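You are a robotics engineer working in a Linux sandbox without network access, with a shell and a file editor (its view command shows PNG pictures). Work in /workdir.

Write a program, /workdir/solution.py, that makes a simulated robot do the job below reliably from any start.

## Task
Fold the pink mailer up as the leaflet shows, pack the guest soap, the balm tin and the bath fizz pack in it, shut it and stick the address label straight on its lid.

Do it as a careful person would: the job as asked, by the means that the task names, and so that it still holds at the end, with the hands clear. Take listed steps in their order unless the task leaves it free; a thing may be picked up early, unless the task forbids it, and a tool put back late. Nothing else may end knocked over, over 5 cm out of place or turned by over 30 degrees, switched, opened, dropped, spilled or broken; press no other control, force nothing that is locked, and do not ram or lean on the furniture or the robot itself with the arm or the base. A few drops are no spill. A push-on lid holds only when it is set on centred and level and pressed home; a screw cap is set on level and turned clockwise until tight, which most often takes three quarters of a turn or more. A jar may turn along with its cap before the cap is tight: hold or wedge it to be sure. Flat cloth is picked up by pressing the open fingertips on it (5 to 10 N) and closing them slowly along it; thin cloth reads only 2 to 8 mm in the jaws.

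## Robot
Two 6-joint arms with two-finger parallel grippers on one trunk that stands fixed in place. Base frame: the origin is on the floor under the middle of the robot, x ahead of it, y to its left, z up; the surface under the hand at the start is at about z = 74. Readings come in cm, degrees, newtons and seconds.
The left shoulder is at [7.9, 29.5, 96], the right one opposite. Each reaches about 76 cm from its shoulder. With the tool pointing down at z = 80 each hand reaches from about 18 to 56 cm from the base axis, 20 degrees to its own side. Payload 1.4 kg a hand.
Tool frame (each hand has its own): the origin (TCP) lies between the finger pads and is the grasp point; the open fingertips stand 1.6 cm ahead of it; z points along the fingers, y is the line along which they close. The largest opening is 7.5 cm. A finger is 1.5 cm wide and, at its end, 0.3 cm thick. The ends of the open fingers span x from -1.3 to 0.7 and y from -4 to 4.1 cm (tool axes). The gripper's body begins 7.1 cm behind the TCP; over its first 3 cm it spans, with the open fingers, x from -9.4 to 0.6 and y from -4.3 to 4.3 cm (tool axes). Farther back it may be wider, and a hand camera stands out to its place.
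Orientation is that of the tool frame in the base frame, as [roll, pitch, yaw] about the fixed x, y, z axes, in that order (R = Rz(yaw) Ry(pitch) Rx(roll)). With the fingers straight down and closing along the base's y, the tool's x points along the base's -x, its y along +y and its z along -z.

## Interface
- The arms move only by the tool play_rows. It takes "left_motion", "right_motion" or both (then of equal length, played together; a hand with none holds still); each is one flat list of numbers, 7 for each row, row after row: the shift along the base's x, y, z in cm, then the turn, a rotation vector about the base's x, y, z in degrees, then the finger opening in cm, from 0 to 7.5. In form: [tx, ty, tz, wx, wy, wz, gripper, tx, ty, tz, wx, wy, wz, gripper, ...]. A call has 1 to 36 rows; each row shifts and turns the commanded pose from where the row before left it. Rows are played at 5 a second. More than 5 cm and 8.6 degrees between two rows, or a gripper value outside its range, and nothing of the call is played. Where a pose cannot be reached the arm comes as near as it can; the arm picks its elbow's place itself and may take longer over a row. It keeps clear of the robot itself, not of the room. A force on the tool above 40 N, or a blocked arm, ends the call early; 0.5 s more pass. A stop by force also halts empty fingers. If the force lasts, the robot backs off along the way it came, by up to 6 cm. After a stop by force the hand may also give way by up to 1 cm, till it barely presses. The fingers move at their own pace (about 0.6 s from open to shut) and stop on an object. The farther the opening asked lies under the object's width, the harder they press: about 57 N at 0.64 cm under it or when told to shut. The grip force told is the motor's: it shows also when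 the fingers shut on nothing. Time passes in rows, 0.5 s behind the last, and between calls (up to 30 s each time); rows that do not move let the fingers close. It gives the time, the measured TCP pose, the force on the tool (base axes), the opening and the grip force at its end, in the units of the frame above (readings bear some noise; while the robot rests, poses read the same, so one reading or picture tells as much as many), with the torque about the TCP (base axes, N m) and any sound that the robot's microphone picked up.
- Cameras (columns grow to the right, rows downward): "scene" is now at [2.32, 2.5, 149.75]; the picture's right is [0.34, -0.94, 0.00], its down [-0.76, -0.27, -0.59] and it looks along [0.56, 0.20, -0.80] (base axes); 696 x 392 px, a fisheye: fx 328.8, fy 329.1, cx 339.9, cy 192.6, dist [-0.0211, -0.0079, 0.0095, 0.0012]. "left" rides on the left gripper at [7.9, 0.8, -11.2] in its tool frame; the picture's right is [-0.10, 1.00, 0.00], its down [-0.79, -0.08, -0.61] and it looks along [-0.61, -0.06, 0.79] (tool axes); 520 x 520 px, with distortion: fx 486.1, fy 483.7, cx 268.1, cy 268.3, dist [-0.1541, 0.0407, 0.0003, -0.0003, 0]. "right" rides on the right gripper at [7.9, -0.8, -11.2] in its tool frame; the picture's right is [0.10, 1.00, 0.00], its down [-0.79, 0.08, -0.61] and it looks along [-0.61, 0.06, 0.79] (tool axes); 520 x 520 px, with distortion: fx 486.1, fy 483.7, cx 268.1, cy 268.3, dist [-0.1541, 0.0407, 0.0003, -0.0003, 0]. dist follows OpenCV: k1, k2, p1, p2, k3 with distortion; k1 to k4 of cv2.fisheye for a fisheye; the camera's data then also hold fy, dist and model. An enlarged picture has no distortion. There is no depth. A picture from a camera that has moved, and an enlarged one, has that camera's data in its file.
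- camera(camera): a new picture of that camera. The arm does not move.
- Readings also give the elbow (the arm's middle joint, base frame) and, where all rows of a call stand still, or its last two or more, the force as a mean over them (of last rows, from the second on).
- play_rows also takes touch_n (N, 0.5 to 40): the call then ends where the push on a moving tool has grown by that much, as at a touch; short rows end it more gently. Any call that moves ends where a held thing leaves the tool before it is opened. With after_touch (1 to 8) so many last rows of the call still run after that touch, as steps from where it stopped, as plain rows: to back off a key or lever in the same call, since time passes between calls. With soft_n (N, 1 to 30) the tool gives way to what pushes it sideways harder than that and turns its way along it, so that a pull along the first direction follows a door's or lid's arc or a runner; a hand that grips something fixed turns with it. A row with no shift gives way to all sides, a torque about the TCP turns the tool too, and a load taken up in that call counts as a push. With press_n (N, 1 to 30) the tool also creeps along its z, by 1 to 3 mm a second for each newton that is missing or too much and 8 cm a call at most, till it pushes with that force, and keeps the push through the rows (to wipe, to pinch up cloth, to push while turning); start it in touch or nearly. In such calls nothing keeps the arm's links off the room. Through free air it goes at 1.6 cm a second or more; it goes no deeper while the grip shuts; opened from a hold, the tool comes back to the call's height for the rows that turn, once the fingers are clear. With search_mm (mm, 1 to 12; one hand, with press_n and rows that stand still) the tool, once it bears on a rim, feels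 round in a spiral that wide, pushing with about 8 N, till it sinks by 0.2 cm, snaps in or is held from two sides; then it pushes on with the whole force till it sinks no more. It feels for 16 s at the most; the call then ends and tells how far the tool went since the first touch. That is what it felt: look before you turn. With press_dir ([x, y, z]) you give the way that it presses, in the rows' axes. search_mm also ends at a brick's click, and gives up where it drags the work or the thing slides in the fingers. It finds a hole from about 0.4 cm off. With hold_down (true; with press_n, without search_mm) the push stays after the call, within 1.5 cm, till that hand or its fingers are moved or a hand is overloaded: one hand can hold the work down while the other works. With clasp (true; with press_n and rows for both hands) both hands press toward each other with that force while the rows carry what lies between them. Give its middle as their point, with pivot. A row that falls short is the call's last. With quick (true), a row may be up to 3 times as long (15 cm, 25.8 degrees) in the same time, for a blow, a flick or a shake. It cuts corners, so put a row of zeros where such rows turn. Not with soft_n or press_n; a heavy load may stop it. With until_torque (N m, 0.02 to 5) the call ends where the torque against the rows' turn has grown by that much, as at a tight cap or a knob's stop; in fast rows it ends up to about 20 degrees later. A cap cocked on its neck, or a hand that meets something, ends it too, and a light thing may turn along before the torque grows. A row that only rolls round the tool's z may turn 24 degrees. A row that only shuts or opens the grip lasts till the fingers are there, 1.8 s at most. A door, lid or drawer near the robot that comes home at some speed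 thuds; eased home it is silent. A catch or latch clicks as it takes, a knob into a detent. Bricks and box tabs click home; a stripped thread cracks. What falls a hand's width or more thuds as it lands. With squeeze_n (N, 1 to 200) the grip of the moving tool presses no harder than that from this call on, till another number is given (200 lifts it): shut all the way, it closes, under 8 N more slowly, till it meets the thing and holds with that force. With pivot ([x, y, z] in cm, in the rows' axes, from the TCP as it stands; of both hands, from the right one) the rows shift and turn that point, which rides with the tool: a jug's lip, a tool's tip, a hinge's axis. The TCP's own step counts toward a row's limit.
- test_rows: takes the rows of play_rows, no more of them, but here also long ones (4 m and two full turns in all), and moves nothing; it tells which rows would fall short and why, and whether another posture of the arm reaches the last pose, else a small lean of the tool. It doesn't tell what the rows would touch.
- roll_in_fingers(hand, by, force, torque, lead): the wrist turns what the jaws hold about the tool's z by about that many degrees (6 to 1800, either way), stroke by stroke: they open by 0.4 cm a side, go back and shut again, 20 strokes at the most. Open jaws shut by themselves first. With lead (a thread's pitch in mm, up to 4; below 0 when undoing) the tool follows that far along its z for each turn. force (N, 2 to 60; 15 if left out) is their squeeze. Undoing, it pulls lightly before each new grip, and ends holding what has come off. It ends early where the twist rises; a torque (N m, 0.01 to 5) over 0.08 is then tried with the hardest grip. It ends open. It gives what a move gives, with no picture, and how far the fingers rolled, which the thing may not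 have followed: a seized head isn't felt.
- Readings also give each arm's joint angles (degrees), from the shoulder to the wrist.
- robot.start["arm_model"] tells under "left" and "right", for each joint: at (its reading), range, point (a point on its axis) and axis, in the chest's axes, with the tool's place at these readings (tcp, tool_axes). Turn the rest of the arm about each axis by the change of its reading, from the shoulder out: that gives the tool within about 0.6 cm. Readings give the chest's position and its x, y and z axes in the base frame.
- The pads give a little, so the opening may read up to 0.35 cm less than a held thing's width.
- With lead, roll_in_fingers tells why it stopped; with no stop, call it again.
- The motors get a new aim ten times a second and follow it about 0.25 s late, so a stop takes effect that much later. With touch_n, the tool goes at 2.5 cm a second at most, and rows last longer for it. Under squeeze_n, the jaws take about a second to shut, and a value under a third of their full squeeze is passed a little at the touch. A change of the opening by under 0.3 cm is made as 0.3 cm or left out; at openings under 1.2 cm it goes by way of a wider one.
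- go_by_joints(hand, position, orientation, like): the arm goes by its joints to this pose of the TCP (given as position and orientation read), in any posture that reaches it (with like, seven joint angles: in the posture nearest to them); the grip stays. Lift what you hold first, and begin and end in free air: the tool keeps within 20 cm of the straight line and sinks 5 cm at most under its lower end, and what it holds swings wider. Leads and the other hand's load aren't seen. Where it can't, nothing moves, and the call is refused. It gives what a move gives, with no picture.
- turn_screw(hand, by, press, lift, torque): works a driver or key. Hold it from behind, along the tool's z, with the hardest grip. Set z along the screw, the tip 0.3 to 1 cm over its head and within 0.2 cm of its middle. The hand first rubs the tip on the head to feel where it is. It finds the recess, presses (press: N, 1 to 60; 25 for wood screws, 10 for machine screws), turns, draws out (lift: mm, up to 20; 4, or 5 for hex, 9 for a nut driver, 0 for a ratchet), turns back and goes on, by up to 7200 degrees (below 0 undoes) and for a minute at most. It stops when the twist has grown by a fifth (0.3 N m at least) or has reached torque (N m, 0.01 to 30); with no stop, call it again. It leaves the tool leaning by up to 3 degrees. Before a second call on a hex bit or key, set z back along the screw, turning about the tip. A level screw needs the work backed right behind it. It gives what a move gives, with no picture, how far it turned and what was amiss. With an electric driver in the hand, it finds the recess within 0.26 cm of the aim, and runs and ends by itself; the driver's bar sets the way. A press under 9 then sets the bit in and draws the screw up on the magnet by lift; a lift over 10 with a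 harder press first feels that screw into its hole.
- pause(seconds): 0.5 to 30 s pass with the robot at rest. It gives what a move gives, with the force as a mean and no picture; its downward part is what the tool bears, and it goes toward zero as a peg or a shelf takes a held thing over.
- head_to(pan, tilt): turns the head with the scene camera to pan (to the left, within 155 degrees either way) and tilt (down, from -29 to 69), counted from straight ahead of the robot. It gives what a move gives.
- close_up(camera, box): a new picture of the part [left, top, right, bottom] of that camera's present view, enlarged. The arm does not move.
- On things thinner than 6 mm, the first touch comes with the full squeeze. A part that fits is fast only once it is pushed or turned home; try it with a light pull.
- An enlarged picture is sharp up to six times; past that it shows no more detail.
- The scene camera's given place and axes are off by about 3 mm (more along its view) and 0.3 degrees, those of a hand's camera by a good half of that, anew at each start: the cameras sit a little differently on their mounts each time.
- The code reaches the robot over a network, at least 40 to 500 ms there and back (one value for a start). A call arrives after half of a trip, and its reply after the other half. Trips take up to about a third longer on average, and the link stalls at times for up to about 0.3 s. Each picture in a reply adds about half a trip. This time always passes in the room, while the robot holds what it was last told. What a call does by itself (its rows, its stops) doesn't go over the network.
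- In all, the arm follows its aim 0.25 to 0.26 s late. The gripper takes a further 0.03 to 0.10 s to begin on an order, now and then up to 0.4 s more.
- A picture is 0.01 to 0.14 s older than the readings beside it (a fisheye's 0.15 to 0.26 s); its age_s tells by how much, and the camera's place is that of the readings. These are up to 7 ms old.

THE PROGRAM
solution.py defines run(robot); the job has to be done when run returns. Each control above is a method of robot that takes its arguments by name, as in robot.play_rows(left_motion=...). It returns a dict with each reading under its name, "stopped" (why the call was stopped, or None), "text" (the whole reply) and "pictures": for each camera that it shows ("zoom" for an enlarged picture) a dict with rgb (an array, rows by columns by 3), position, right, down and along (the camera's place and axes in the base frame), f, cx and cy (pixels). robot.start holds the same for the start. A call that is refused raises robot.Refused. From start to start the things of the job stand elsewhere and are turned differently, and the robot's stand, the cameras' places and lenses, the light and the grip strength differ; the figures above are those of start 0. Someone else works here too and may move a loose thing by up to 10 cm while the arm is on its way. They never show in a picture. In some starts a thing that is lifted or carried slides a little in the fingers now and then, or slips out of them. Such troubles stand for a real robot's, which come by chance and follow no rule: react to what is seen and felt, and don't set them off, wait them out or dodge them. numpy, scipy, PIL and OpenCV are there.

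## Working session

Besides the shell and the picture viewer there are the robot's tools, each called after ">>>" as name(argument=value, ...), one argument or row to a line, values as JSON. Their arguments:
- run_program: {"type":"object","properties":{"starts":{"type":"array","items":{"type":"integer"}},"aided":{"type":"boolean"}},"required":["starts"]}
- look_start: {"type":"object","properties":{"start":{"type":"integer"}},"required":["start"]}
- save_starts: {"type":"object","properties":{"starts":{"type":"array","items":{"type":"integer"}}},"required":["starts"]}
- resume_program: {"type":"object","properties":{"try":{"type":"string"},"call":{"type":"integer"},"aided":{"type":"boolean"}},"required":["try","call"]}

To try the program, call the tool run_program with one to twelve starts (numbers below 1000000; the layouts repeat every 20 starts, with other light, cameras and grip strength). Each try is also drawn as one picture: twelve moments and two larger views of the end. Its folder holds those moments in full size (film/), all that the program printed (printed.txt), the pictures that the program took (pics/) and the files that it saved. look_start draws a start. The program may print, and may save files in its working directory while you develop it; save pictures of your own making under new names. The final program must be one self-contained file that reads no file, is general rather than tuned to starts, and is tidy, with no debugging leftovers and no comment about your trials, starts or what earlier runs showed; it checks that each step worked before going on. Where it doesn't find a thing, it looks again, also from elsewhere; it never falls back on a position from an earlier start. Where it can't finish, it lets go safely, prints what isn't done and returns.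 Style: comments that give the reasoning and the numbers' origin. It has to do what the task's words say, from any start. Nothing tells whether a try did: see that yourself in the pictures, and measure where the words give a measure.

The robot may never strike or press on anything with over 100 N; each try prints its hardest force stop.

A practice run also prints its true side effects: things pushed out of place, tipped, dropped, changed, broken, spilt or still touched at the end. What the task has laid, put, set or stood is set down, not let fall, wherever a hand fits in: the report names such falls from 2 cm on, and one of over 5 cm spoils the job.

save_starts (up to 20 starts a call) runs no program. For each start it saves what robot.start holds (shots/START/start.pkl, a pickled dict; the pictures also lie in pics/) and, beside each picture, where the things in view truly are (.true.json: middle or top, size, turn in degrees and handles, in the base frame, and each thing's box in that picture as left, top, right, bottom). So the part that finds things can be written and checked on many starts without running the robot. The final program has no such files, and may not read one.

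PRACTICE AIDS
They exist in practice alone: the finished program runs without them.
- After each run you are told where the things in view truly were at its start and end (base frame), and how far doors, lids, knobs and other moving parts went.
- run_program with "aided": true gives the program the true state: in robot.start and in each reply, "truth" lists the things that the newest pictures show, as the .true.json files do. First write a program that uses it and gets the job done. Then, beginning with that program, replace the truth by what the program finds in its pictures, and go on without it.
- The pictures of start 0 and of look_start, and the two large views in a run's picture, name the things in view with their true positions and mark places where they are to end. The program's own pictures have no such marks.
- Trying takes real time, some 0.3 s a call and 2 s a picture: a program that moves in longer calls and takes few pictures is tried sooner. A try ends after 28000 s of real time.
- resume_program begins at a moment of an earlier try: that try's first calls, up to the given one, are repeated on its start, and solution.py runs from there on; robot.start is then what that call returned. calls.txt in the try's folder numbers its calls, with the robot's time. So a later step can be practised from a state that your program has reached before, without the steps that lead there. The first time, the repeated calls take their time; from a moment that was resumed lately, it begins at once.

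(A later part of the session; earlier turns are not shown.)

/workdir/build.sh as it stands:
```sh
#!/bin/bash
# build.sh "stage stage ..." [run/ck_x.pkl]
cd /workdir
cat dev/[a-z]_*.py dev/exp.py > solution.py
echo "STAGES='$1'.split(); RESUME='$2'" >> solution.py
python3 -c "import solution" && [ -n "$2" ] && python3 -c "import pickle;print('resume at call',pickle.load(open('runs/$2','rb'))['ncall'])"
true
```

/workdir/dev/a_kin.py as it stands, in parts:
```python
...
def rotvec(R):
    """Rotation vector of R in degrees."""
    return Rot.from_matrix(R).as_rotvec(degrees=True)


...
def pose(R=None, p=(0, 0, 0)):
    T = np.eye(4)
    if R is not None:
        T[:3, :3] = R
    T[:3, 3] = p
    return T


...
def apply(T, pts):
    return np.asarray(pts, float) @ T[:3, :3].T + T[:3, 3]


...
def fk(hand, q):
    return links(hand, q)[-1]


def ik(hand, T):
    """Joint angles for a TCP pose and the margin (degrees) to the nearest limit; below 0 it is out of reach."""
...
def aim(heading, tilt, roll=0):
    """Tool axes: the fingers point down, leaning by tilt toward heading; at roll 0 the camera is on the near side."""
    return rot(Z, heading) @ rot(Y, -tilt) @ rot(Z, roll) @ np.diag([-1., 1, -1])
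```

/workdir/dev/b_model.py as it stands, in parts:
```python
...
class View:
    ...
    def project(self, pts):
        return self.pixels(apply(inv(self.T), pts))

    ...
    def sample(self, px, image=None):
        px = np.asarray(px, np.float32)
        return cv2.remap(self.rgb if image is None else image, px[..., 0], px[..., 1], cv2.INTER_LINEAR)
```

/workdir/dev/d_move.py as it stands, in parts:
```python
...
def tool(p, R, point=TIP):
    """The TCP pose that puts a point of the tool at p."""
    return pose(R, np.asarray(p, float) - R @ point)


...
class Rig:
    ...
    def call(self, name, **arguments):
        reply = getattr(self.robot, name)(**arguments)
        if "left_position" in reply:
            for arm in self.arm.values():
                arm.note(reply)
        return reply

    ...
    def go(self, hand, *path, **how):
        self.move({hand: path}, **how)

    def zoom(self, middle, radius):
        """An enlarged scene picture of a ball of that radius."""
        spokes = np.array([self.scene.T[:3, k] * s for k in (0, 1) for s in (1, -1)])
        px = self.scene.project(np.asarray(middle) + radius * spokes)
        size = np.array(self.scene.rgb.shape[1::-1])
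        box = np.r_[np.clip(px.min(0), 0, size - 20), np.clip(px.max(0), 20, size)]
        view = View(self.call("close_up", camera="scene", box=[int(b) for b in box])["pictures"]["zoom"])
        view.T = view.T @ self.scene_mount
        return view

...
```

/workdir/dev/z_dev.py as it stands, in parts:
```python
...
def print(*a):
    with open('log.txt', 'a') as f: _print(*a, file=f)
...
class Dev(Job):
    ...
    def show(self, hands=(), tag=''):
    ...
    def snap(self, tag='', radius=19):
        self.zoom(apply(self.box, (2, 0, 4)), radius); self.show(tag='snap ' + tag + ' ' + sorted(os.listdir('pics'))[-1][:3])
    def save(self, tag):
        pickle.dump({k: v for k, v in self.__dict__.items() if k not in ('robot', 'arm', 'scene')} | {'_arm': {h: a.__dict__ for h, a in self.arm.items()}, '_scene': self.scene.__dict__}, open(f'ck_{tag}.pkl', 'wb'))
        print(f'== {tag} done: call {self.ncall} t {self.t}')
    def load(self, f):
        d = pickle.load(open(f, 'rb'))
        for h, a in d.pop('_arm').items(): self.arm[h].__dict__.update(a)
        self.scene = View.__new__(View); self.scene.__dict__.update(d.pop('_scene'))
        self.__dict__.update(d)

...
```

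>>> resume_program(
  try="005_start17",
  call=32,
  aided=true,
)

```text
start 17: the program ran to its end; ended at 150 s after 47 calls; force stops 0; side effects: gift box is still touched; picture: runs/006_start17/film.png
truly, at the start (base frame, cm): pink mailer middle [35.4, -3.0, 74.1], turned -102.0 degrees; guest soap middle [37.2, 29.3, 75.9], turned -81.0 degrees; pink mailer inside top [35.8, -3.1, 74.3], turned -102.0 degrees; balm tin middle [44.9, 30.6, 75.8], turned -81.0 degrees; bath fizz pack middle [52.6, 31.8, 76.0], turned -81.0 degrees; address label middle [41.2, -44.3, 81.5], turned -120.0 degrees; pink mailer right front ear middle [25.2, -12.1, 74.1], turned to -0.0 degrees (shut 90.0, open 0.0); pink mailer front wall middle [27.4, -1.3, 74.1], turned to 0.0 degrees (shut 90.0, open 0.0); pink mailer right outer wall middle [33.1, -14.3, 74.1], turned to -0.0 degrees (shut 90.0, open 0.0); pink mailer right wall top middle [32.5, -17.2, 74.1], turned to 0.0 degrees (shut 90.0, open 0.0); pink mailer left inner wall middle [39.0, 14.0, 74.1], turned to 0.0 degrees (shut 90.0, open 0.0); pink mailer right inner wall middle [31.9, -20.1, 74.1], turned to 0.0 degrees (shut 90.0, open 0.0); gift board middle [44.9, 30.6, 74.4], turned -81.0 degrees; pink mailer left wall top middle [38.4, 11.1, 74.1], turned to 0.0 degrees (shut 90.0, open 0.0); pink mailer left front ear middle [29.7, 9.4, 74.1], turned to -0.0 degrees (shut 90.0, open 0.0); pink mailer left outer wall middle [37.8, 8.2, 74.1], turned to -0.0 degrees (shut 90.0, open 0.0)
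truly, at the end (base frame, cm): pink mailer middle [35.5, -3.1, 74.1], turned -102.0 degrees; guest soap middle [37.2, 29.3, 75.9], turned -81.0 degrees; pink mailer inside top [35.9, -3.2, 74.3], turned -102.0 degrees; balm tin middle [44.9, 30.6, 75.8], turned -81.0 degrees; bath fizz pack middle [52.6, 31.8, 76.0], turned -81.0 degrees; address label middle [41.2, -44.3, 81.5], turned -120.0 degrees; pink mailer left outer wall middle [37.9, 8.2, 74.2], turned to 0.0 degrees (shut 90.0, open 0.0); pink mailer right inner wall middle [31.9, -20.1, 74.2], turned to 0.6 degrees (shut 90.0, open 0.0); pink mailer front wall middle [27.4, -1.4, 74.2], turned to 0.0 degrees (shut 90.0, open 0.0); pink mailer back wall middle [43.6, -4.8, 74.2], turned to 0.0 degrees (shut 90.0, open 0.0); pink mailer right wall top middle [32.5, -17.3, 74.2], turned to 0.5 degrees (shut 90.0, open 0.0); pink mailer left front ear middle [29.8, 9.3, 74.2], turned to 0.0 degrees (shut 90.0, open 0.0); pink mailer left wall top middle [38.5, 11.1, 74.2], turned to -0.0 degrees (shut 90.0, open 0.0); pink mailer left back ear middle [45.8, 6.0, 74.2], turned to 0.0 degrees (shut 90.0, open 0.0); pink mailer right outer wall middle [33.1, -14.4, 74.1], turned to -0.0 degrees (shut 90.0, open 0.0); pink mailer left inner wall middle [39.1, 13.9, 74.2], turned to -0.0 degrees (shut 90.0, open 0.0)
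truly, parts that move: pink mailer right front ear turns from 90 (shut) to 0 (open) degrees: -0 at the start, -0 to -0 on the way, 0 at the end; pink mailer front wall turns from 90 (shut) to 0 (open) degrees: 0 at the start, 0 to 0 on the way, 0 at the end; pink mailer right outer wall turns from 90 (shut) to 0 (open) degrees: -0 at the start, -0 to 6.9 on the way, -0 at the end; pink mailer right wall top turns from 90 (shut) to 0 (open) degrees: 0 at the start, 0 to 6.9 on the way, 0.5 at the end; pink mailer left inner wall turns from 90 (shut) to 0 (open) degrees: 0 at the start, 0 to 0 on the way, -0 at the end; pink mailer right inner wall turns from 90 (shut) to 0 (open) degrees: 0 at the start, 0 to 6.2 on the way, 0.6 at the end; pink mailer left wall top turns from 90 (shut) to 0 (open) degrees: 0 at the start, 0 to 0 on the way, -0 at the end; pink mailer left front ear turns from 90 (shut) to 0 (open) degrees: -0 at the start, -0 to -0 on the way, 0 at the end
```

```bash
cd /workdir; ./L 10 4 330
```

```text
runs/006_start17
== x_hold done: call 34 t 83.8
25 -90 0 [ 0.    0.68 -1.45]
37 r[ -0.3 -21.1 -0. ] e[-0.3 -0.1 0.4] box[0.8 0.2 0.1] -1/0
38 r[ -0.3 -20. -0. ] e[-0.3 -1.5 0.1] box[0.8 0.2 0.1] -1/0
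40 r[ -0.2 -20. -0. ] e[-0.2 -1.7 -0.6] box[0.8 0.2 0.1] -1/0
41 r[ -0.2 -19.9 0.9] e[-0.2 -1.9 -0.7] box[0.8 0.2 0.1] -1/0 Ri=2 Ro=2 Rt=2
43 r[ 0.1 -22. 5.1] e[ 0.1 -0. 0.1] box[0.8 0.2 0.1] -1/0 Ri=1 Rt=1
55 -90 3 [ 0.    0.36 -2.27]
46 r[ 0.1 -20. 1.3] e[0.1 0. 0.4] box[0.8 0.1 0.1] -1/0 Ri=1 Rt=1
47 r[ -0.3 -17.9 1.3] e[-0.3 -0.4 0.1] box[0.8 0.1 0.1] -1/0 Ri=2 Ro=4 Rt=2
49 r[ -0.3 -17.8 1.8] e[-0.3 -0.5 -0.1] box[0.8 0.1 0.1] -1/0 Ri=2 Ro=5 Rt=3
50 r[ -0.2 -17.5 2.8] e[-0.2 -0.5 -0.1] box[0.8 0.1 0.1] -1/0 Ri=6 Ro=7 Rt=7
52 r[ 0.1 -21.1 6.4] e[ 0.1 -0. 0.1] box[0.8 0.1 0.1] -1/0 Ri=1
35 -90 3 [ 0.   -0.43 -2.26]
55 r[ -0.4 -19.8 0.9] e[-0.4 -0.1 0.4] box[0.8 0.1 0.1] -1/0 Ri=1
56 r[ -0.1 -18.5 0.9] e[-0.1 -1.4 0. ] box[0.8 0.1 0.1] -1/0
58 r[ -0.1 -18.5 0.9] e[-0.1 -1.6 -0.7] box[0.8 0.1 0.1] -1/0
59 r[ -0.2 -18.5 1.7] e[-0.2 -1.8 -0.8] box[0.8 0.1 0.1] -1/0 Ri=2 Ro=3 Rt=2
61 r[ 0.1 -20.5 6. ] e[0.1 0.1 0.1] box[0.8 0.1 0.1] -1/0 Ri=1 Rt=1
0 0 0 [ 0.   0.6 -1.6]
64 r[ -0.3 -21.8 0. ] e[-0.3 -0.2 0.4] box[0.8 0.1 0.1] -1/0 Ri=1 Rt=1
65 r[ -0.2 -20.8 0. ] e[-0.2 -1.7 0.1] box[0.8 0.1 0.1] -1/0 Ri=1 Rt=1
67 r[ -0.2 -20.6 0.7] e[-0.2 -1.7 0.1] box[0.8 0.1 0.1] -1/0 Ri=1 Ro=2 Rt=1
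68 r[ 0.4 -19.3 1.9] e[ 0.4 -0.7 0.3] box[0.8 0.1 0.1] -1/0 Ri=1 Rt=1
70 r[ 0.4 -23. 5.3] e[ 0.4 -0.4 0.3] box[0.8 0.1 0.1] -1/0 Ri=1 Rt=1
0 -90 0 [ 0.   0.  -1.6]
73 r[ -0.1 -21.7 -0. ] e[-0.1 -0.7 0.4] box[0.8 0.1 0.1] -1/0 Ri=1 Rt=1
74 r[ -0.1 -20.2 -0. ] e[-0.1 -1.7 0.1] box[0.8 0.1 0.1] -1/0 Ri=1 Rt=1
76 r[ -0.2 -20.2 0.5] e[-0.2 -1.9 -0.1] box[0.8 0.1 0.1] -1/0 Ri=2 Ro=2 Rt=2
77 r[ -0.1 -20. 1.5] e[-0.1 -2. -0.1] box[0.8 0.1 0.1] -1/0 Ri=5 Ro=5 Rt=5
79 r[ 0.3 -22.7 5.2] e[ 0.3 -0.7 0.2] box[0.8 0.1 0.1] -1/0
== x_side done: call 79 t 150.4
```

View /workdir/pics/m.png

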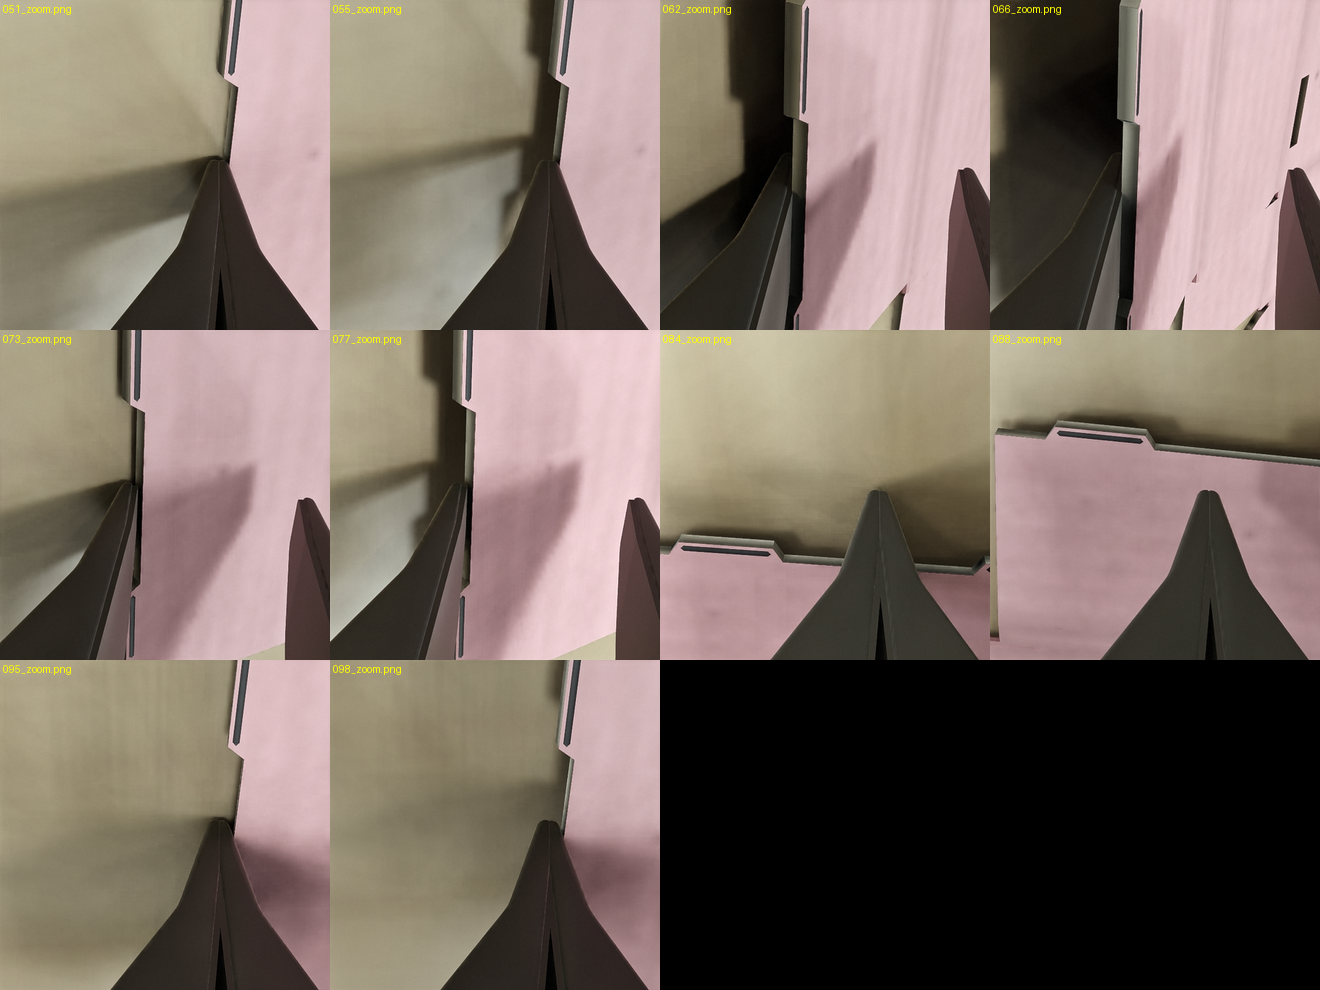

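```bash
cd /workdir; cat > dev/exp.py <<'EOF'
def x_hold(j):
    B=j.box
    R=aim(-90,35,0)
    j.go('left',0,B@tool((0,5,8),R),speed=20,swing=True)
    j.go('left',B@tool((0,5,-2.5),R))
def x_ear(j):
    B=j.box
    R=aim(90,50,-90); pt=np.array((0,-.15,1.6))
    T=lambda v,z:B@tool((-7.7,v,z),R,pt)
    j.go('right',0,T(-15,5),speed=20,swing=True)
    j.go('right',T(-15,1))
    j.verbose=True
    j.go('right',T(-15,-.4),speed=3)
    j.go('right',T(-12.5,-.1),speed=3)
    j.go('right',T(-12,1),speed=3)
    A=lambda a,r=3.8:T(-8.48-r*np.cos(np.radians(a))-.3*np.sin(np.radians(a)),.13+r*np.sin(np.radians(a))-.3*np.cos(np.radians(a)))
    a0=20
    for a in (45,70,90,110,130,150,170):
        j.go('right',*[A(x) for x in np.linspace(a0,a,6)],speed=5)
        j.go('right',*[A(x) for x in np.linspace(a,15,6)],speed=5)
    for i in range(3): j.call('pause',seconds=10); j.show()
    j.snap()
    j.go('right',T(-20,8),speed=10)
def x_front(j):
    B=j.box
    R=aim(0,25,-90); pt=np.array((0,0,1.6))
    T=lambda u,z:B@tool((u,-5,z),R,pt)
    j.verbose=False
    j.go('right',0,T(-12.3,8),speed=20,swing=True)
    j.go('right',T(-12.3,1))
    j.verbose=True
    j.go('right',T(-12.3,-.4),speed=3)
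    j.go('right',T(-9.5,-.1),speed=3)
    j.go('right',T(-9,1.5),speed=3)
    j.go('right',T(-9,2.5),speed=3)
    j.snap()
EOF
python3 -c "
exec(open('dev/a_kin.py').read()+open('dev/d_move.py').read())
np.set_printoptions(precision=0,suppress=True)
for x in (22,26,30):
 for hd,t,roll in ((0,25,-90),(0,25,90),(0,50,90),(0,50,-90),(45,50,-90),(45,45,0)): 
  T=tool((x,-5,74),aim(hd,t,roll)); print(x,hd,t,roll,*ik('right',T),apply(T,(8,0,-12)),apply(T,(-4.4,0,-16.6)))
"
./build.sh "x_hold x_ear" 005_start17/ck_x_cal.pkl
```

```text
22 0 25 -90 [ 68.  19. 151.   0. -23. 156.] -38.04284725728152 [16.  3. 86.] [14. -9. 90.]
22 0 25 90 [ 74.  31. 129.  13. -24. -17.] 46.043866402554556 [ 16. -13.  86.] [14. -1. 90.]
22 0 50 90 [ 86.  40. 131.   5. -50.  -6.] 38.16271462032549 [ 12. -13.  83.] [ 8. -1. 86.]
22 0 50 -90 [ 84.  33. 153. -13. -50. 171.] -53.26285182354164 [12.  3. 83.] [ 8. -9. 86.]
22 45 50 -90 [ 52.  54. 173. -97.  -6.  95.] -8.603316296738967 [ 9. -7. 83.] [ 15. -18.  86.]
22 45 45 0 [ 63.  22. 164. -50. -13.  13.] 10.661894721475221 [ 11. -16.  78.] [ 15. -12.  90.]
26 0 25 -90 [ 59.  21. 147.  -2. -21. 147.] -28.63185675908923 [20.  3. 86.] [18. -9. 90.]
26 0 25 90 [ 67.  32. 126.  11. -23. -25.] 48.51701935157193 [ 20. -13.  86.] [18. -1. 90.]
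26 0 50 90 [ 78.  40. 132.  -5. -49. -18.] 39.3751436724022 [ 16. -13.  83.] [12. -1. 86.]
26 0 50 -90 [ 74.  34. 154. -27. -47. 155.] -37.498047789936095 [16.  3. 83.] [12. -9. 86.]
26 45 50 -90 [ 42.  47. 168. -85.   2.  88.] 3.127086605726646 [13. -7. 83.] [ 19. -18.  86.]
26 45 45 0 [ 54.  24. 160. -48.  -6.   6.] 15.252085003832633 [ 15. -16.  78.] [ 19. -12.  90.]
30 0 25 -90 [ 52.  24. 143.  -3. -19. 139.] -20.884594773632074 [24.  3. 86.] [22. -9. 90.]
30 0 25 90 [ 61.  34. 123.  11. -22. -31.] 52.346773600254 [ 24. -13.  86.] [22. -1. 90.]
30 0 50 90 [ 71.  40. 132. -13. -46. -28.] 41.533122299563 [ 20. -13.  83.] [16. -1. 86.]
30 0 50 -90 [ 64.  36. 153. -37. -44. 143.] -24.843342176994042 [20.  3. 83.] [16. -9. 86.]
30 45 50 -90 [ 35.  43. 161. -74.   8.  83.] 13.665157781178806 [17. -7. 83.] [ 23. -18.  86.]
30 45 45 0 [ 47.  26. 154. -45.  -1.   1.] 21.175332826572287 [ 19. -16.  78.] [ 23. -12.  90.]
resume at call 32
```

>>> resume_program(
  try="005_start17",
  call=32,
  aided=true,
)

```text
start 17: the program ran to its end; ended at 161 s after 26 calls; force stops 0; side effects: gift box is still touched; picture: runs/007_start17/film.png
truly, at the start (base frame, cm): pink mailer middle [35.4, -3.0, 74.1], turned -102.0 degrees; guest soap middle [37.2, 29.3, 75.9], turned -81.0 degrees; pink mailer inside top [35.8, -3.1, 74.3], turned -102.0 degrees; balm tin middle [44.9, 30.6, 75.8], turned -81.0 degrees; bath fizz pack middle [52.6, 31.8, 76.0], turned -81.0 degrees; address label middle [41.2, -44.3, 81.5], turned -120.0 degrees; pink mailer right front ear middle [25.2, -12.1, 74.1], turned to -0.0 degrees (shut 90.0, open 0.0); pink mailer front wall middle [27.4, -1.3, 74.1], turned to 0.0 degrees (shut 90.0, open 0.0); pink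 mailer right outer wall middle [33.1, -14.3, 74.1], turned to -0.0 degrees (shut 90.0, open 0.0); pink mailer right wall top middle [32.5, -17.2, 74.1], turned to 0.0 degrees (shut 90.0, open 0.0); pink mailer left inner wall middle [39.0, 14.0, 74.1], turned to 0.0 degrees (shut 90.0, open 0.0); pink mailer right inner wall middle [31.9, -20.1, 74.1], turned to 0.0 degrees (shut 90.0, open 0.0); gift board middle [44.9, 30.6, 74.4], turned -81.0 degrees; pink mailer left wall top middle [38.4, 11.1, 74.1], turned to 0.0 degrees (shut 90.0, open 0.0); pink mailer left front ear middle [29.7, 9.4, 74.1], turned to -0.0 degrees (shut 90.0, open 0.0); pink mailer left outer wall middle [37.8, 8.2, 74.1], turned to -0.0 degrees (shut 90.0, open 0.0)
truly, at the end (base frame, cm): pink mailer middle [35.6, -3.5, 74.1], turned -102.0 degrees; guest soap middle [37.2, 29.3, 75.9], turned -81.0 degrees; pink mailer inside top [36.0, -3.6, 74.3], turned -102.0 degrees; balm tin middle [44.9, 30.6, 75.8], turned -81.0 degrees; bath fizz pack middle [52.6, 31.8, 76.0], turned -81.0 degrees; address label middle [41.2, -44.3, 81.5], turned -120.0 degrees; pink mailer left outer wall middle [38.0, 7.7, 74.2], turned to 0.0 degrees (shut 90.0, open 0.0); pink mailer left wall top middle [38.6, 10.6, 74.2], turned to -0.0 degrees (shut 90.0, open 0.0); pink mailer left front ear middle [29.9, 8.9, 74.2], turned to 0.0 degrees (shut 90.0, open 0.0); pink mailer left back ear middle [45.9, 5.5, 74.2], turned to 0.0 degrees (shut 90.0, open 0.0); pink mailer front wall middle [27.5, -1.9, 74.2], turned to 0.0 degrees (shut 90.0, open 0.0); pink mailer back wall middle [43.8, -5.2, 74.1], turned to 0.0 degrees (shut 90.0, open 0.0); pink mailer left inner wall middle [39.2, 13.5, 74.2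], turned to -0.0 degrees (shut 90.0, open 0.0); pink mailer left lid wing middle [53.8, 2.5, 74.2], turned to 0.0 degrees (shut 90.0, open 0.0); pink mailer right outer wall middle [33.3, -14.8, 74.2], turned to 0.0 degrees (shut 90.0, open 0.0); pink mailer lid middle [51.7, -6.9, 74.2], turned to -0.0 degrees (shut 90.0, open 0.0)
truly, parts that move: pink mailer right front ear turns from 90 (shut) to 0 (open) degrees: -0 at the start, -0 to -0 on the way, -0 at the end; pink mailer front wall turns from 90 (shut) to 0 (open) degrees: 0 at the start, 0 to 0 on the way, 0 at the end; pink mailer right outer wall turns from 90 (shut) to 0 (open) degrees: -0 at the start, -0 to -0 on the way, 0 at the end; pink mailer right wall top turns from 90 (shut) to 0 (open) degrees: 0 at the start, 0 to 0 on the way, 0 at the end; pink mailer left inner wall turns from 90 (shut) to 0 (open) degrees: 0 at the start, 0 to 0 on the way, -0 at the end; pink mailer right inner wall turns from 90 (shut) to 0 (open) degrees: 0 at the start, 0 to 0 on the way, -0 at the end; pink mailer left wall top turns from 90 (shut) to 0 (open) degrees: 0 at the start, 0 to 0 on the way, -0 at the end; pink mailer left front ear turns from 90 (shut) to 0 (open) degrees: -0 at the start, -0 to -0 on the way, 0 at the end
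```

```bash
cd /workdir; ./L 1 1 500
```

```text
runs/007_start17
== x_hold done: call 34 t 83.4
   !! 35 ["right hand out of reach, approached as far as the arm can: row 12 (row 12: the arm would meet the robot's body; short by 1.6 cm and 3.0 degrees)"]
   !! 36 ["right hand out of reach, approached as far as the arm can: row 1 (row 1: the arm would meet the robot's body; short by 0.9 cm and 0.0 degrees)"]
   !! 37 ["right hand out of reach, approached as far as the arm can: row 3 (row 3: the arm would meet the robot's body; short by 0.5 cm and 0.0 degrees)"]
37 r[ -4.5 -28.2 12.4] e[ 3.2 -13.3 12.7] box[ 0.8 -0. 0.1] -1/0
   !! 38 ["right hand out of reach, approached as far as the arm can: row 1 (row 1: the arm would meet the robot's body; short by 0.9 cm and 3.0 degrees)"]
38 r[ -4.4 -28.2 12.5] e[ 3.3 -15.8 12.5] box[ 0.8 -0. 0.1] -1/0
   !! 39 ["right hand out of reach, approached as far as the arm can: row 1 (row 1: the arm would meet the robot's body; short by 0.7 cm and 2.0 degrees)"]
39 r[ -4.2 -28.2 12.4] e[ 3.5 -16.3 11.3] box[ 0.8 -0. 0.1] -1/0
40 r[ -4.5 -27.3 12.9] e[ 3.2 -16. 10.2] box[ 0.8 -0. 0.1] -1/0
41 r[ -3.6 -27.4 12.2] e[ 4.1 -15.2 11.3] box[ 0.8 -0. 0.1] -1/0
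42 r[ -4.1 -25. 14.6] e[ 3.6 -15.1 10.9] box[ 0.8 -0. 0.1] -1/0
   !! 43 ["right hand out of reach, approached as far as the arm can: row 3 (row 3: the arm would meet the robot's body; short by 0.3 cm and 1.0 degrees)"]
43 r[ -4.6 -26.6 14. ] e[ 3.1 -14.4 13.1] box[ 0.8 -0. 0.1] -1/0
44 r[ -5.4 -22.8 17. ] e[ 2.3 -14.1 13. ] box[ 0.8 -0.1 0.1] -1/0
   !! 45 ["right hand out of reach, approached as far as the arm can: row 4 (row 4: the arm would meet the robot's body; short by 1.0 cm and 3.0 degrees)"]
45 r[ -6.4 -25.5 16.5] e[ 1.3 -13.3 15.5] box[ 0.8 -0.1 0.1] -1/0
46 r[ -7.6 -20.7 19.1] e[ 0.1 -13.4 15.2] box[ 0.8 -0.1 0.1] -1/0
   !! 47 ["right hand out of reach, approached as far as the arm can: row 10 (row 10: the arm would meet the robot's body; short by 0.7 cm and 1.0 degrees)"]
47 r[ -8.8 -25.7 17.4] e[ -1.1 -13.6 16.4] box[ 0.9 -0.1 0.1] -1/0
48 r[ -8.8 -19.5 19.7] e[ -1.1 -13.3 16.4] box[ 0.9 -0.1 0.1] -1/0
49 r[ -8.8 -25.7 17.4] e[ -1.1 -13.6 16.4] box[ 0.9 -0.2 0.1] -1/0
50 r[ -8.9 -18.6 18.9] e[ -1.2 -13.4 16.5] box[ 0.9 -0.2 0.1] -1/0
51 r[ -8.9 -25.8 17.5] e[ -1.2 -13.7 16.6] box[ 0.9 -0.2 0.1] -1/0
52 r[ -8.9 -18.1 17.7] e[ -1.2 -13.4 16.5] box[ 0.9 -0.2 0.1] -1/0
53 r[ -8.8 -25.8 17.5] e[ -1.1 -13.7 16.6] box[ 1. -0.3 0.1] -1/0
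54 box[ 1. -0.3 0.1] -1/0
55 box[ 1. -0.3 0.1] -1/0
56 box[ 1. -0.3 0.1] -1/0
57 snap 079 box[ 1. -0.3 0.1] -1/0
58 r[ -8. -33.6 24.4] e[ -0.3 -13.7 16.3] box[ 1. -0.3 0.1] -1/0
== x_ear done: call 58 t 160.6
```

```bash
cd /workdir; cat > dev/lib.py <<'EOF'
import glob
exec(''.join(open(f).read() for f in sorted(glob.glob('/workdir/dev/[a-y]_*.py'))))
import pickle,sys,json,time
from PIL import Image
np.set_printoptions(precision=2,suppress=True,linewidth=200)
def load_view(f):
    J=json.load(open(f[:-4]+'.json')); J['rgb']=np.array(Image.open(f).convert('RGB')); return View(J)
def grid(ims,cols,out='/workdir/pics/m.png'):
    ims=[np.clip(i,0,255).astype('u1') for i in ims]
    while len(ims)%cols: ims.append(0*ims[0])
    Image.fromarray(np.vstack([np.hstack(ims[i:i+cols]) for i in range(0,len(ims),cols)])).save(out)
EOF
cat > dev/t3.py <<'EOF'
from lib import *
ims=[]
for s in (2,3,6,7,8,9,12,13,14,15,16,18):
    v=View(pickle.load(open(f'/workdir/shots/{s}/start.pkl','rb'))['pictures']['scene'])
    S=3.6
    x,y=np.meshgrid(88-np.arange(int(84*S))/S,65-np.arange(int(130*S))/S,indexing='ij')
    im=v.sample(v.project(np.stack([x,y,0*x+74],-1))).astype('u1')
    for a in range(10,90,10):
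        cv2.putText(im,str(a),(0,int((88-a)*S)),0,.35,(255,255,0))
        for b in range(-60,61,10): cv2.circle(im,(int((65-b)*S),int((88-a)*S)),1+(b==0),(0,0,255),-1)
    cv2.putText(im,str(s),(420,20),0,.6,(255,255,0),2)
    ims.append(im)
grid(ims,3)
v=View(pickle.load(open(f'/workdir/shots/2/start.pkl','rb'))['pictures']['scene'])
for px in ((340,234),(135,232),(540,230)):
    r=least_squares(lambda p:v.project(np.r_[p,89.3])-px,[20,0]); print(r.x)
EOF
python3 dev/t3.py
```

```text
[15.68 -0.21]
[15.23 43.54]
[ 14.92 -42.64]
```

View /workdir/pics/m.png

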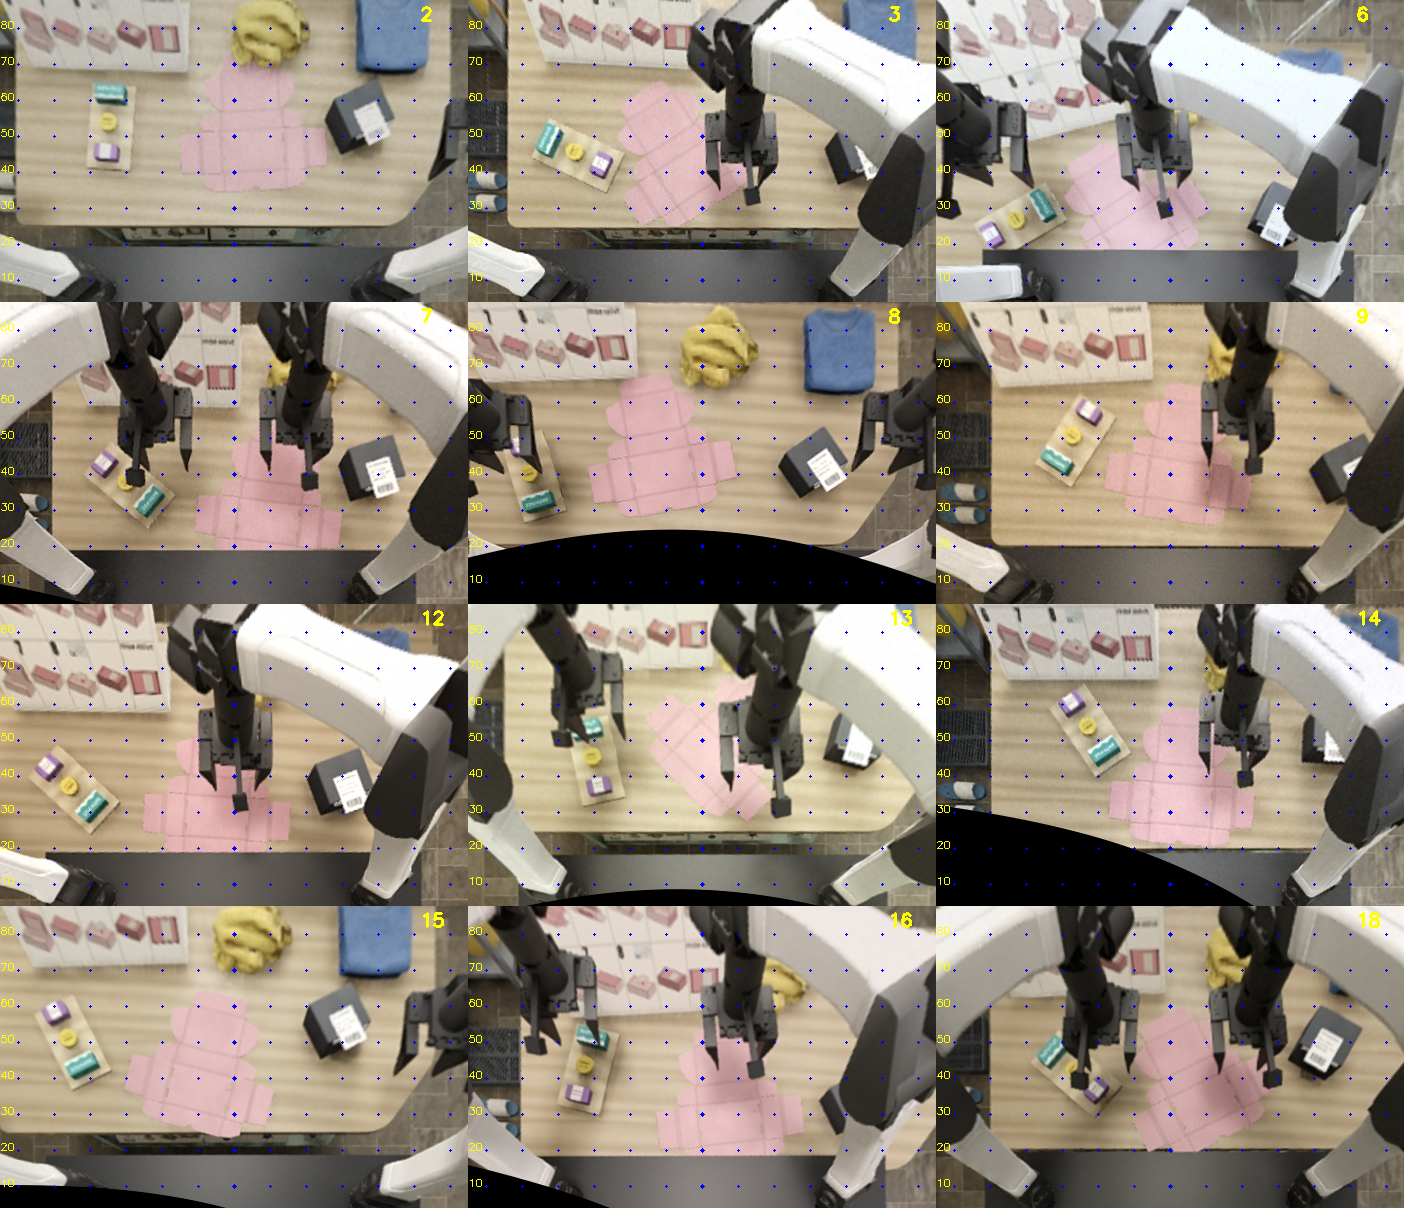

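```bash
cd /workdir; cat > dev/exp.py <<'EOF'
def x_hold(j):
    B=j.box
    R=aim(-90,35,0)
    j.go('left',0,B@tool((0,5,8),R),speed=20,swing=True)
    j.go('left',B@tool((0,5,-2.5),R))
def x_probe(j):
    j.go('right',0,pose(aim(0,0),(40,-25,88)),speed=20,swing=True)
    rng=np.random.default_rng(0); out=[]; a=j.arm['right']; q0=ik('right',a.sent)[0]
    while len(out)<200:
        if len(out)<110: T=tool((rng.uniform(14,27),rng.uniform(-35,0),rng.uniform(74,82)),aim(rng.uniform(-20,110),rng.uniform(0,65),rng.uniform(-180,180)))
        else: T=tool(apply(j.box,(rng.uniform(-8,8),rng.uniform(2,8),rng.uniform(0,7))),aim(rng.uniform(30,130),rng.uniform(0,55),rng.uniform(-180,180)))
        q1,m=ik('right',T)
        if m<3: continue
        Q=[q0+(q1-q0)*t for t in np.r_[np.linspace(0,.5,8)[:-1],np.linspace(.5,1,30)]]; P=[fk('right',q) for q in Q]
        rows=np.array([np.r_[b[:3,3]-a[:3,3],rotvec(b[:3,:3]@a[:3,:3].T),0] for a,b in zip(P,P[1:])])
        r=j.robot.test_rows(right_motion=rows.ravel().tolist()); j.ncall+=1
        out.append((Q,r['text'],j.arm['left'].q_read,ik('left',j.arm['left'].sent)[0]))
    pickle.dump(out,open('probe.pkl','wb'))
def x_ear(j):
    B=j.box
    R=aim(90,22,-90); pt=np.array((0,0,1.6))
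    T=lambda v,z:B@tool((-7.7,v,z),R,pt)
    j.go('right',0,T(-15,5),speed=20,swing=True)
    j.go('right',T(-15,1))
    j.verbose=True
    j.go('right',T(-15,-.4),speed=3)
    j.go('right',T(-12.3,-.1),speed=3)
    j.go('right',T(-12,1.5),speed=3)
    A=lambda a,r=3.8:T(-8.48-r*np.cos(np.radians(a))-.3*np.sin(np.radians(a)),.13+r*np.sin(np.radians(a))-.3*np.cos(np.radians(a)))
    a0=20
    for a in (45,70,90,110,130,150,170):
        j.go('right',*[A(x) for x in np.linspace(a0,a,6)],speed=5)
        j.go('right',*[A(x) for x in np.linspace(a,15,6)],speed=5)
    for i in range(3): j.call('pause',seconds=10); j.show()
    j.snap()
    j.go('right',T(-20,8),speed=10)
EOF
./build.sh "x_hold x_probe x_ear" 005_start17/ck_x_cal.pkl
```

```text
resume at call 32
```

>>> resume_program(
  try="005_start17",
  call=32,
  aided=true,
)

```text
start 17: the program ran to its end; ended at 190 s after 227 calls; force stops 0; side effects: gift box is still touched; picture: runs/008_start17/film.png
truly, at the start (base frame, cm): pink mailer middle [35.4, -3.0, 74.1], turned -102.0 degrees; guest soap middle [37.2, 29.3, 75.9], turned -81.0 degrees; pink mailer inside top [35.8, -3.1, 74.3], turned -102.0 degrees; balm tin middle [44.9, 30.6, 75.8], turned -81.0 degrees; bath fizz pack middle [52.6, 31.8, 76.0], turned -81.0 degrees; address label middle [41.2, -44.3, 81.5], turned -120.0 degrees; pink mailer right front ear middle [25.2, -12.1, 74.1], turned to -0.0 degrees (shut 90.0, open 0.0); pink mailer front wall middle [27.4, -1.3, 74.1], turned to 0.0 degrees (shut 90.0, open 0.0); pink mailer right outer wall middle [33.1, -14.3, 74.1], turned to -0.0 degrees (shut 90.0, open 0.0); pink mailer right wall top middle [32.5, -17.2, 74.1], turned to 0.0 degrees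 (shut 90.0, open 0.0); pink mailer left inner wall middle [39.0, 14.0, 74.1], turned to 0.0 degrees (shut 90.0, open 0.0); pink mailer right inner wall middle [31.9, -20.1, 74.1], turned to 0.0 degrees (shut 90.0, open 0.0); gift board middle [44.9, 30.6, 74.4], turned -81.0 degrees; pink mailer left wall top middle [38.4, 11.1, 74.1], turned to 0.0 degrees (shut 90.0, open 0.0); pink mailer left front ear middle [29.7, 9.4, 74.1], turned to -0.0 degrees (shut 90.0, open 0.0); pink mailer left outer wall middle [37.8, 8.2, 74.1], turned to -0.0 degrees (shut 90.0, open 0.0)
truly, at the end (base frame, cm): pink mailer middle [35.8, -3.8, 74.1], turned -102.0 degrees; guest soap middle [37.2, 29.3, 75.9], turned -81.0 degrees; pink mailer inside top [36.1, -3.8, 74.3], turned -102.0 degrees; balm tin middle [44.9, 30.6, 75.8], turned -81.0 degrees; bath fizz pack middle [52.6, 31.8, 76.0], turned -81.0 degrees; pink mailer left outer wall middle [38.1, 7.5, 74.2], turned to 0.0 degrees (shut 90.0, open 0.0); pink mailer left wall top middle [38.7, 10.4, 74.2], turned to -0.0 degrees (shut 90.0, open 0.0); pink mailer left front ear middle [30.0, 8.6, 74.2], turned to 0.0 degrees (shut 90.0, open 0.0); pink mailer left back ear middle [46.0, 5.3, 74.2], turned to 0.0 degrees (shut 90.0, open 0.0); pink mailer front wall middle [27.7, -2.1, 74.2], turned to 0.0 degrees (shut 90.0, open 0.0); pink mailer back wall middle [43.9, -5.5, 74.1], turned to 0.0 degrees (shut 90.0, open 0.0); pink mailer left inner wall middle [39.3, 13.3, 74.2], turned to -0.0 degrees (shut 90.0, open 0.0); pink mailer right inner wall middle [32.2, -20.8, 74.2], turned to -0.0 degrees (shut 90.0, open 0.0); pink mailer right front ear middle [25.5, -12.8, 74.2], turned to 0.0 degrees (shut 90.0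, open 0.0); pink mailer right wall top middle [32.8, -17.9, 74.2], turned to -0.0 degrees (shut 90.0, open 0.0); pink mailer right outer wall middle [33.4, -15.0, 74.2], turned to 0.0 degrees (shut 90.0, open 0.0)
truly, parts that move: pink mailer right front ear turns from 90 (shut) to 0 (open) degrees: -0 at the start, -0 to -0 on the way, 0 at the end; pink mailer front wall turns from 90 (shut) to 0 (open) degrees: 0 at the start, 0 to 0 on the way, 0 at the end; pink mailer right outer wall turns from 90 (shut) to 0 (open) degrees: -0 at the start, -0 to -0 on the way, 0 at the end; pink mailer right wall top turns from 90 (shut) to 0 (open) degrees: 0 at the start, 0 to 0 on the way, -0 at the end; pink mailer left inner wall turns from 90 (shut) to 0 (open) degrees: 0 at the start, 0 to 0 on the way, -0 at the end; pink mailer right inner wall turns from 90 (shut) to 0 (open) degrees: 0 at the start, 0 to 0 on the way, -0 at the end; pink mailer left wall top turns from 90 (shut) to 0 (open) degrees: 0 at the start, 0 to 0 on the way, -0 at the end; pink mailer left front ear turns from 90 (shut) to 0 (open) degrees: -0 at the start, -0 to -0 on the way, 0 at the end
```

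```bash
cd /workdir; ./L 1 1 500; tail -2 runs/008*/calls.txt; python3 -c "
import pickle
o=pickle.load(open('runs/008_start17/probe.pkl','rb'))
for k in (0,1,2,120,121): print(o[k][1][:400])"
```

```text
runs/008_start17
== x_hold done: call 34 t 83.4
== x_probe done: call 235 t 86.8
   !! 237 ["right hand out of reach, approached as far as the arm can: row 4 (row 4: the arm would meet the robot's body; short by 0.7 cm and 0.0 degrees)"]
   !! 238 ["right hand out of reach, approached as far as the arm can: row 1 (row 1: the arm would meet the robot's body; short by 0.4 cm and 0.0 degrees)"]
238 r[ -8. -15. 1.7] e[-0.3 -0. 2.1] box[ 0.9 -0.2 0.1] -1/0
   !! 239 ["right hand out of reach, approached as far as the arm can: row 1 (row 1: the arm would meet the robot's body; short by 1.8 cm and 3.0 degrees)"]
239 r[ -8.3 -14.9 1.6] e[-0.6 -2.6 1.7] box[ 0.9 -0.2 0.1] -1/0
240 r[ -8.4 -14.8 3.2] e[-0.7 -2.8 1.7] box[ 0.9 -0.2 0.1] -1/0
241 r[ -8.5 -14.2 4.5] e[-0.8 -2.8 1.9] box[ 0.9 -0.2 0.1] -1/0
242 r[ -9.3 -15. 2.5] e[-1.6 -2.8 1.7] box[ 0.9 -0.2 0.1] -1/0
243 r[ -8.8 -12.5 5.7] e[-1.1 -2.4 2.1] box[ 0.9 -0.2 0.1] -1/0
244 r[ -9.3 -15. 2.5] e[-1.6 -2.8 1.7] box[ 1. -0.3 0.1] -1/0
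245 r[ -9. -11.5 5.6] e[-1.3 -2.7 1.7] box[ 1. -0.3 0.1] -1/0
246 r[ -9.4 -15.1 2.5] e[-1.7 -2.9 1.7] box[ 1. -0.3 0.1] -1/0
247 r[ -9.1 -10.1 5.5] e[-1.4 -2.7 1.7] box[ 1.1 -0.3 0.1] -1/0
248 r[ -9.4 -15. 2.5] e[-1.7 -2.8 1.7] box[ 1.1 -0.4 0.1] -1/0
249 r[-9.1 -8.9 5. ] e[-1.4 -2.7 1.8] box[ 1.1 -0.4 0.1] -1/0
250 r[ -9.3 -15.1 2.6] e[-1.6 -2.9 1.7] box[ 1.1 -0.4 0.1] -1/0
251 r[-9.1 -8.1 4.1] e[-1.4 -2.7 1.8] box[ 1.1 -0.4 0.1] -1/0
252 r[ -9.3 -15.1 2.5] e[-1.6 -2.9 1.6] box[ 1.1 -0.4 0.1] -1/0
253 r[-9. -7.5 2.9] e[-1.3 -2.7 1.8] box[ 1.1 -0.5 0.1] -1/0
254 r[ -9.3 -15. 2.6] e[-1.6 -2.8 1.7] box[ 1.1 -0.5 0.1] -1/0
255 box[ 1.1 -0.5 0.1] -1/0
256 box[ 1.1 -0.5 0.1] -1/0
257 box[ 1.1 -0.5 0.1] -1/0
258 snap 284 box[ 1.1 -0.5 0.1] -1/0
   !! 259 ["right hand out of reach, approached as far as the arm can: row 5 (row 5: the arm would meet the robot's body; short by 0.8 cm and 0.0 degrees)"]
259 r[ -8.6 -20.5 8.4] e[-0.9 -0.5 0.4] box[ 1.2 -0.6 0.1] -1/0
== x_ear done: call 259 t 189.6
258 187.9 s close_up
259 189.6 s play_rows
right hand would fall short: row 16, 17, 18, 19, 20, 21, 22, 23, 24, 25, 26, 27, 28, 29, 30, 31, 32, 33, 34, 35, 36 (row 16: the arm would meet the robot's body; short by 0.7 cm and 4.0 degrees; no clear posture reaches the last pose from here)
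every row is in reach
right hand would fall short: row 9, 10, 11, 12, 13, 14, 15, 16, 17, 18, 19, 20, 21, 22, 23, 24, 25, 26, 27, 28, 29, 30, 31, 32, 33, 34, 35, 36 (row 9: the arm would meet the robot's body; short by 0.4 cm and 1.0 degrees; no clear posture reaches the last pose from here)
right hand would fall short: row 22, 23, 24, 25, 26, 27, 28, 29, 30, 31, 32, 33, 34, 35, 36 (row 22: the arm would meet the other arm; short by 0.4 cm and 0.0 degrees; no clear posture reaches the last pose from here; it does with the tool turned by [30.0, 0.0, 2.0] degrees about the base axes)
right hand would fall short: row 35, 36 (row 35: the arm would meet the other arm; short by 0.5 cm and 1.0 degrees; no clear posture reaches the last pose from here; it does with the tool turned by [-2.0, 15.0, 3.0] degrees about the base axes)
```

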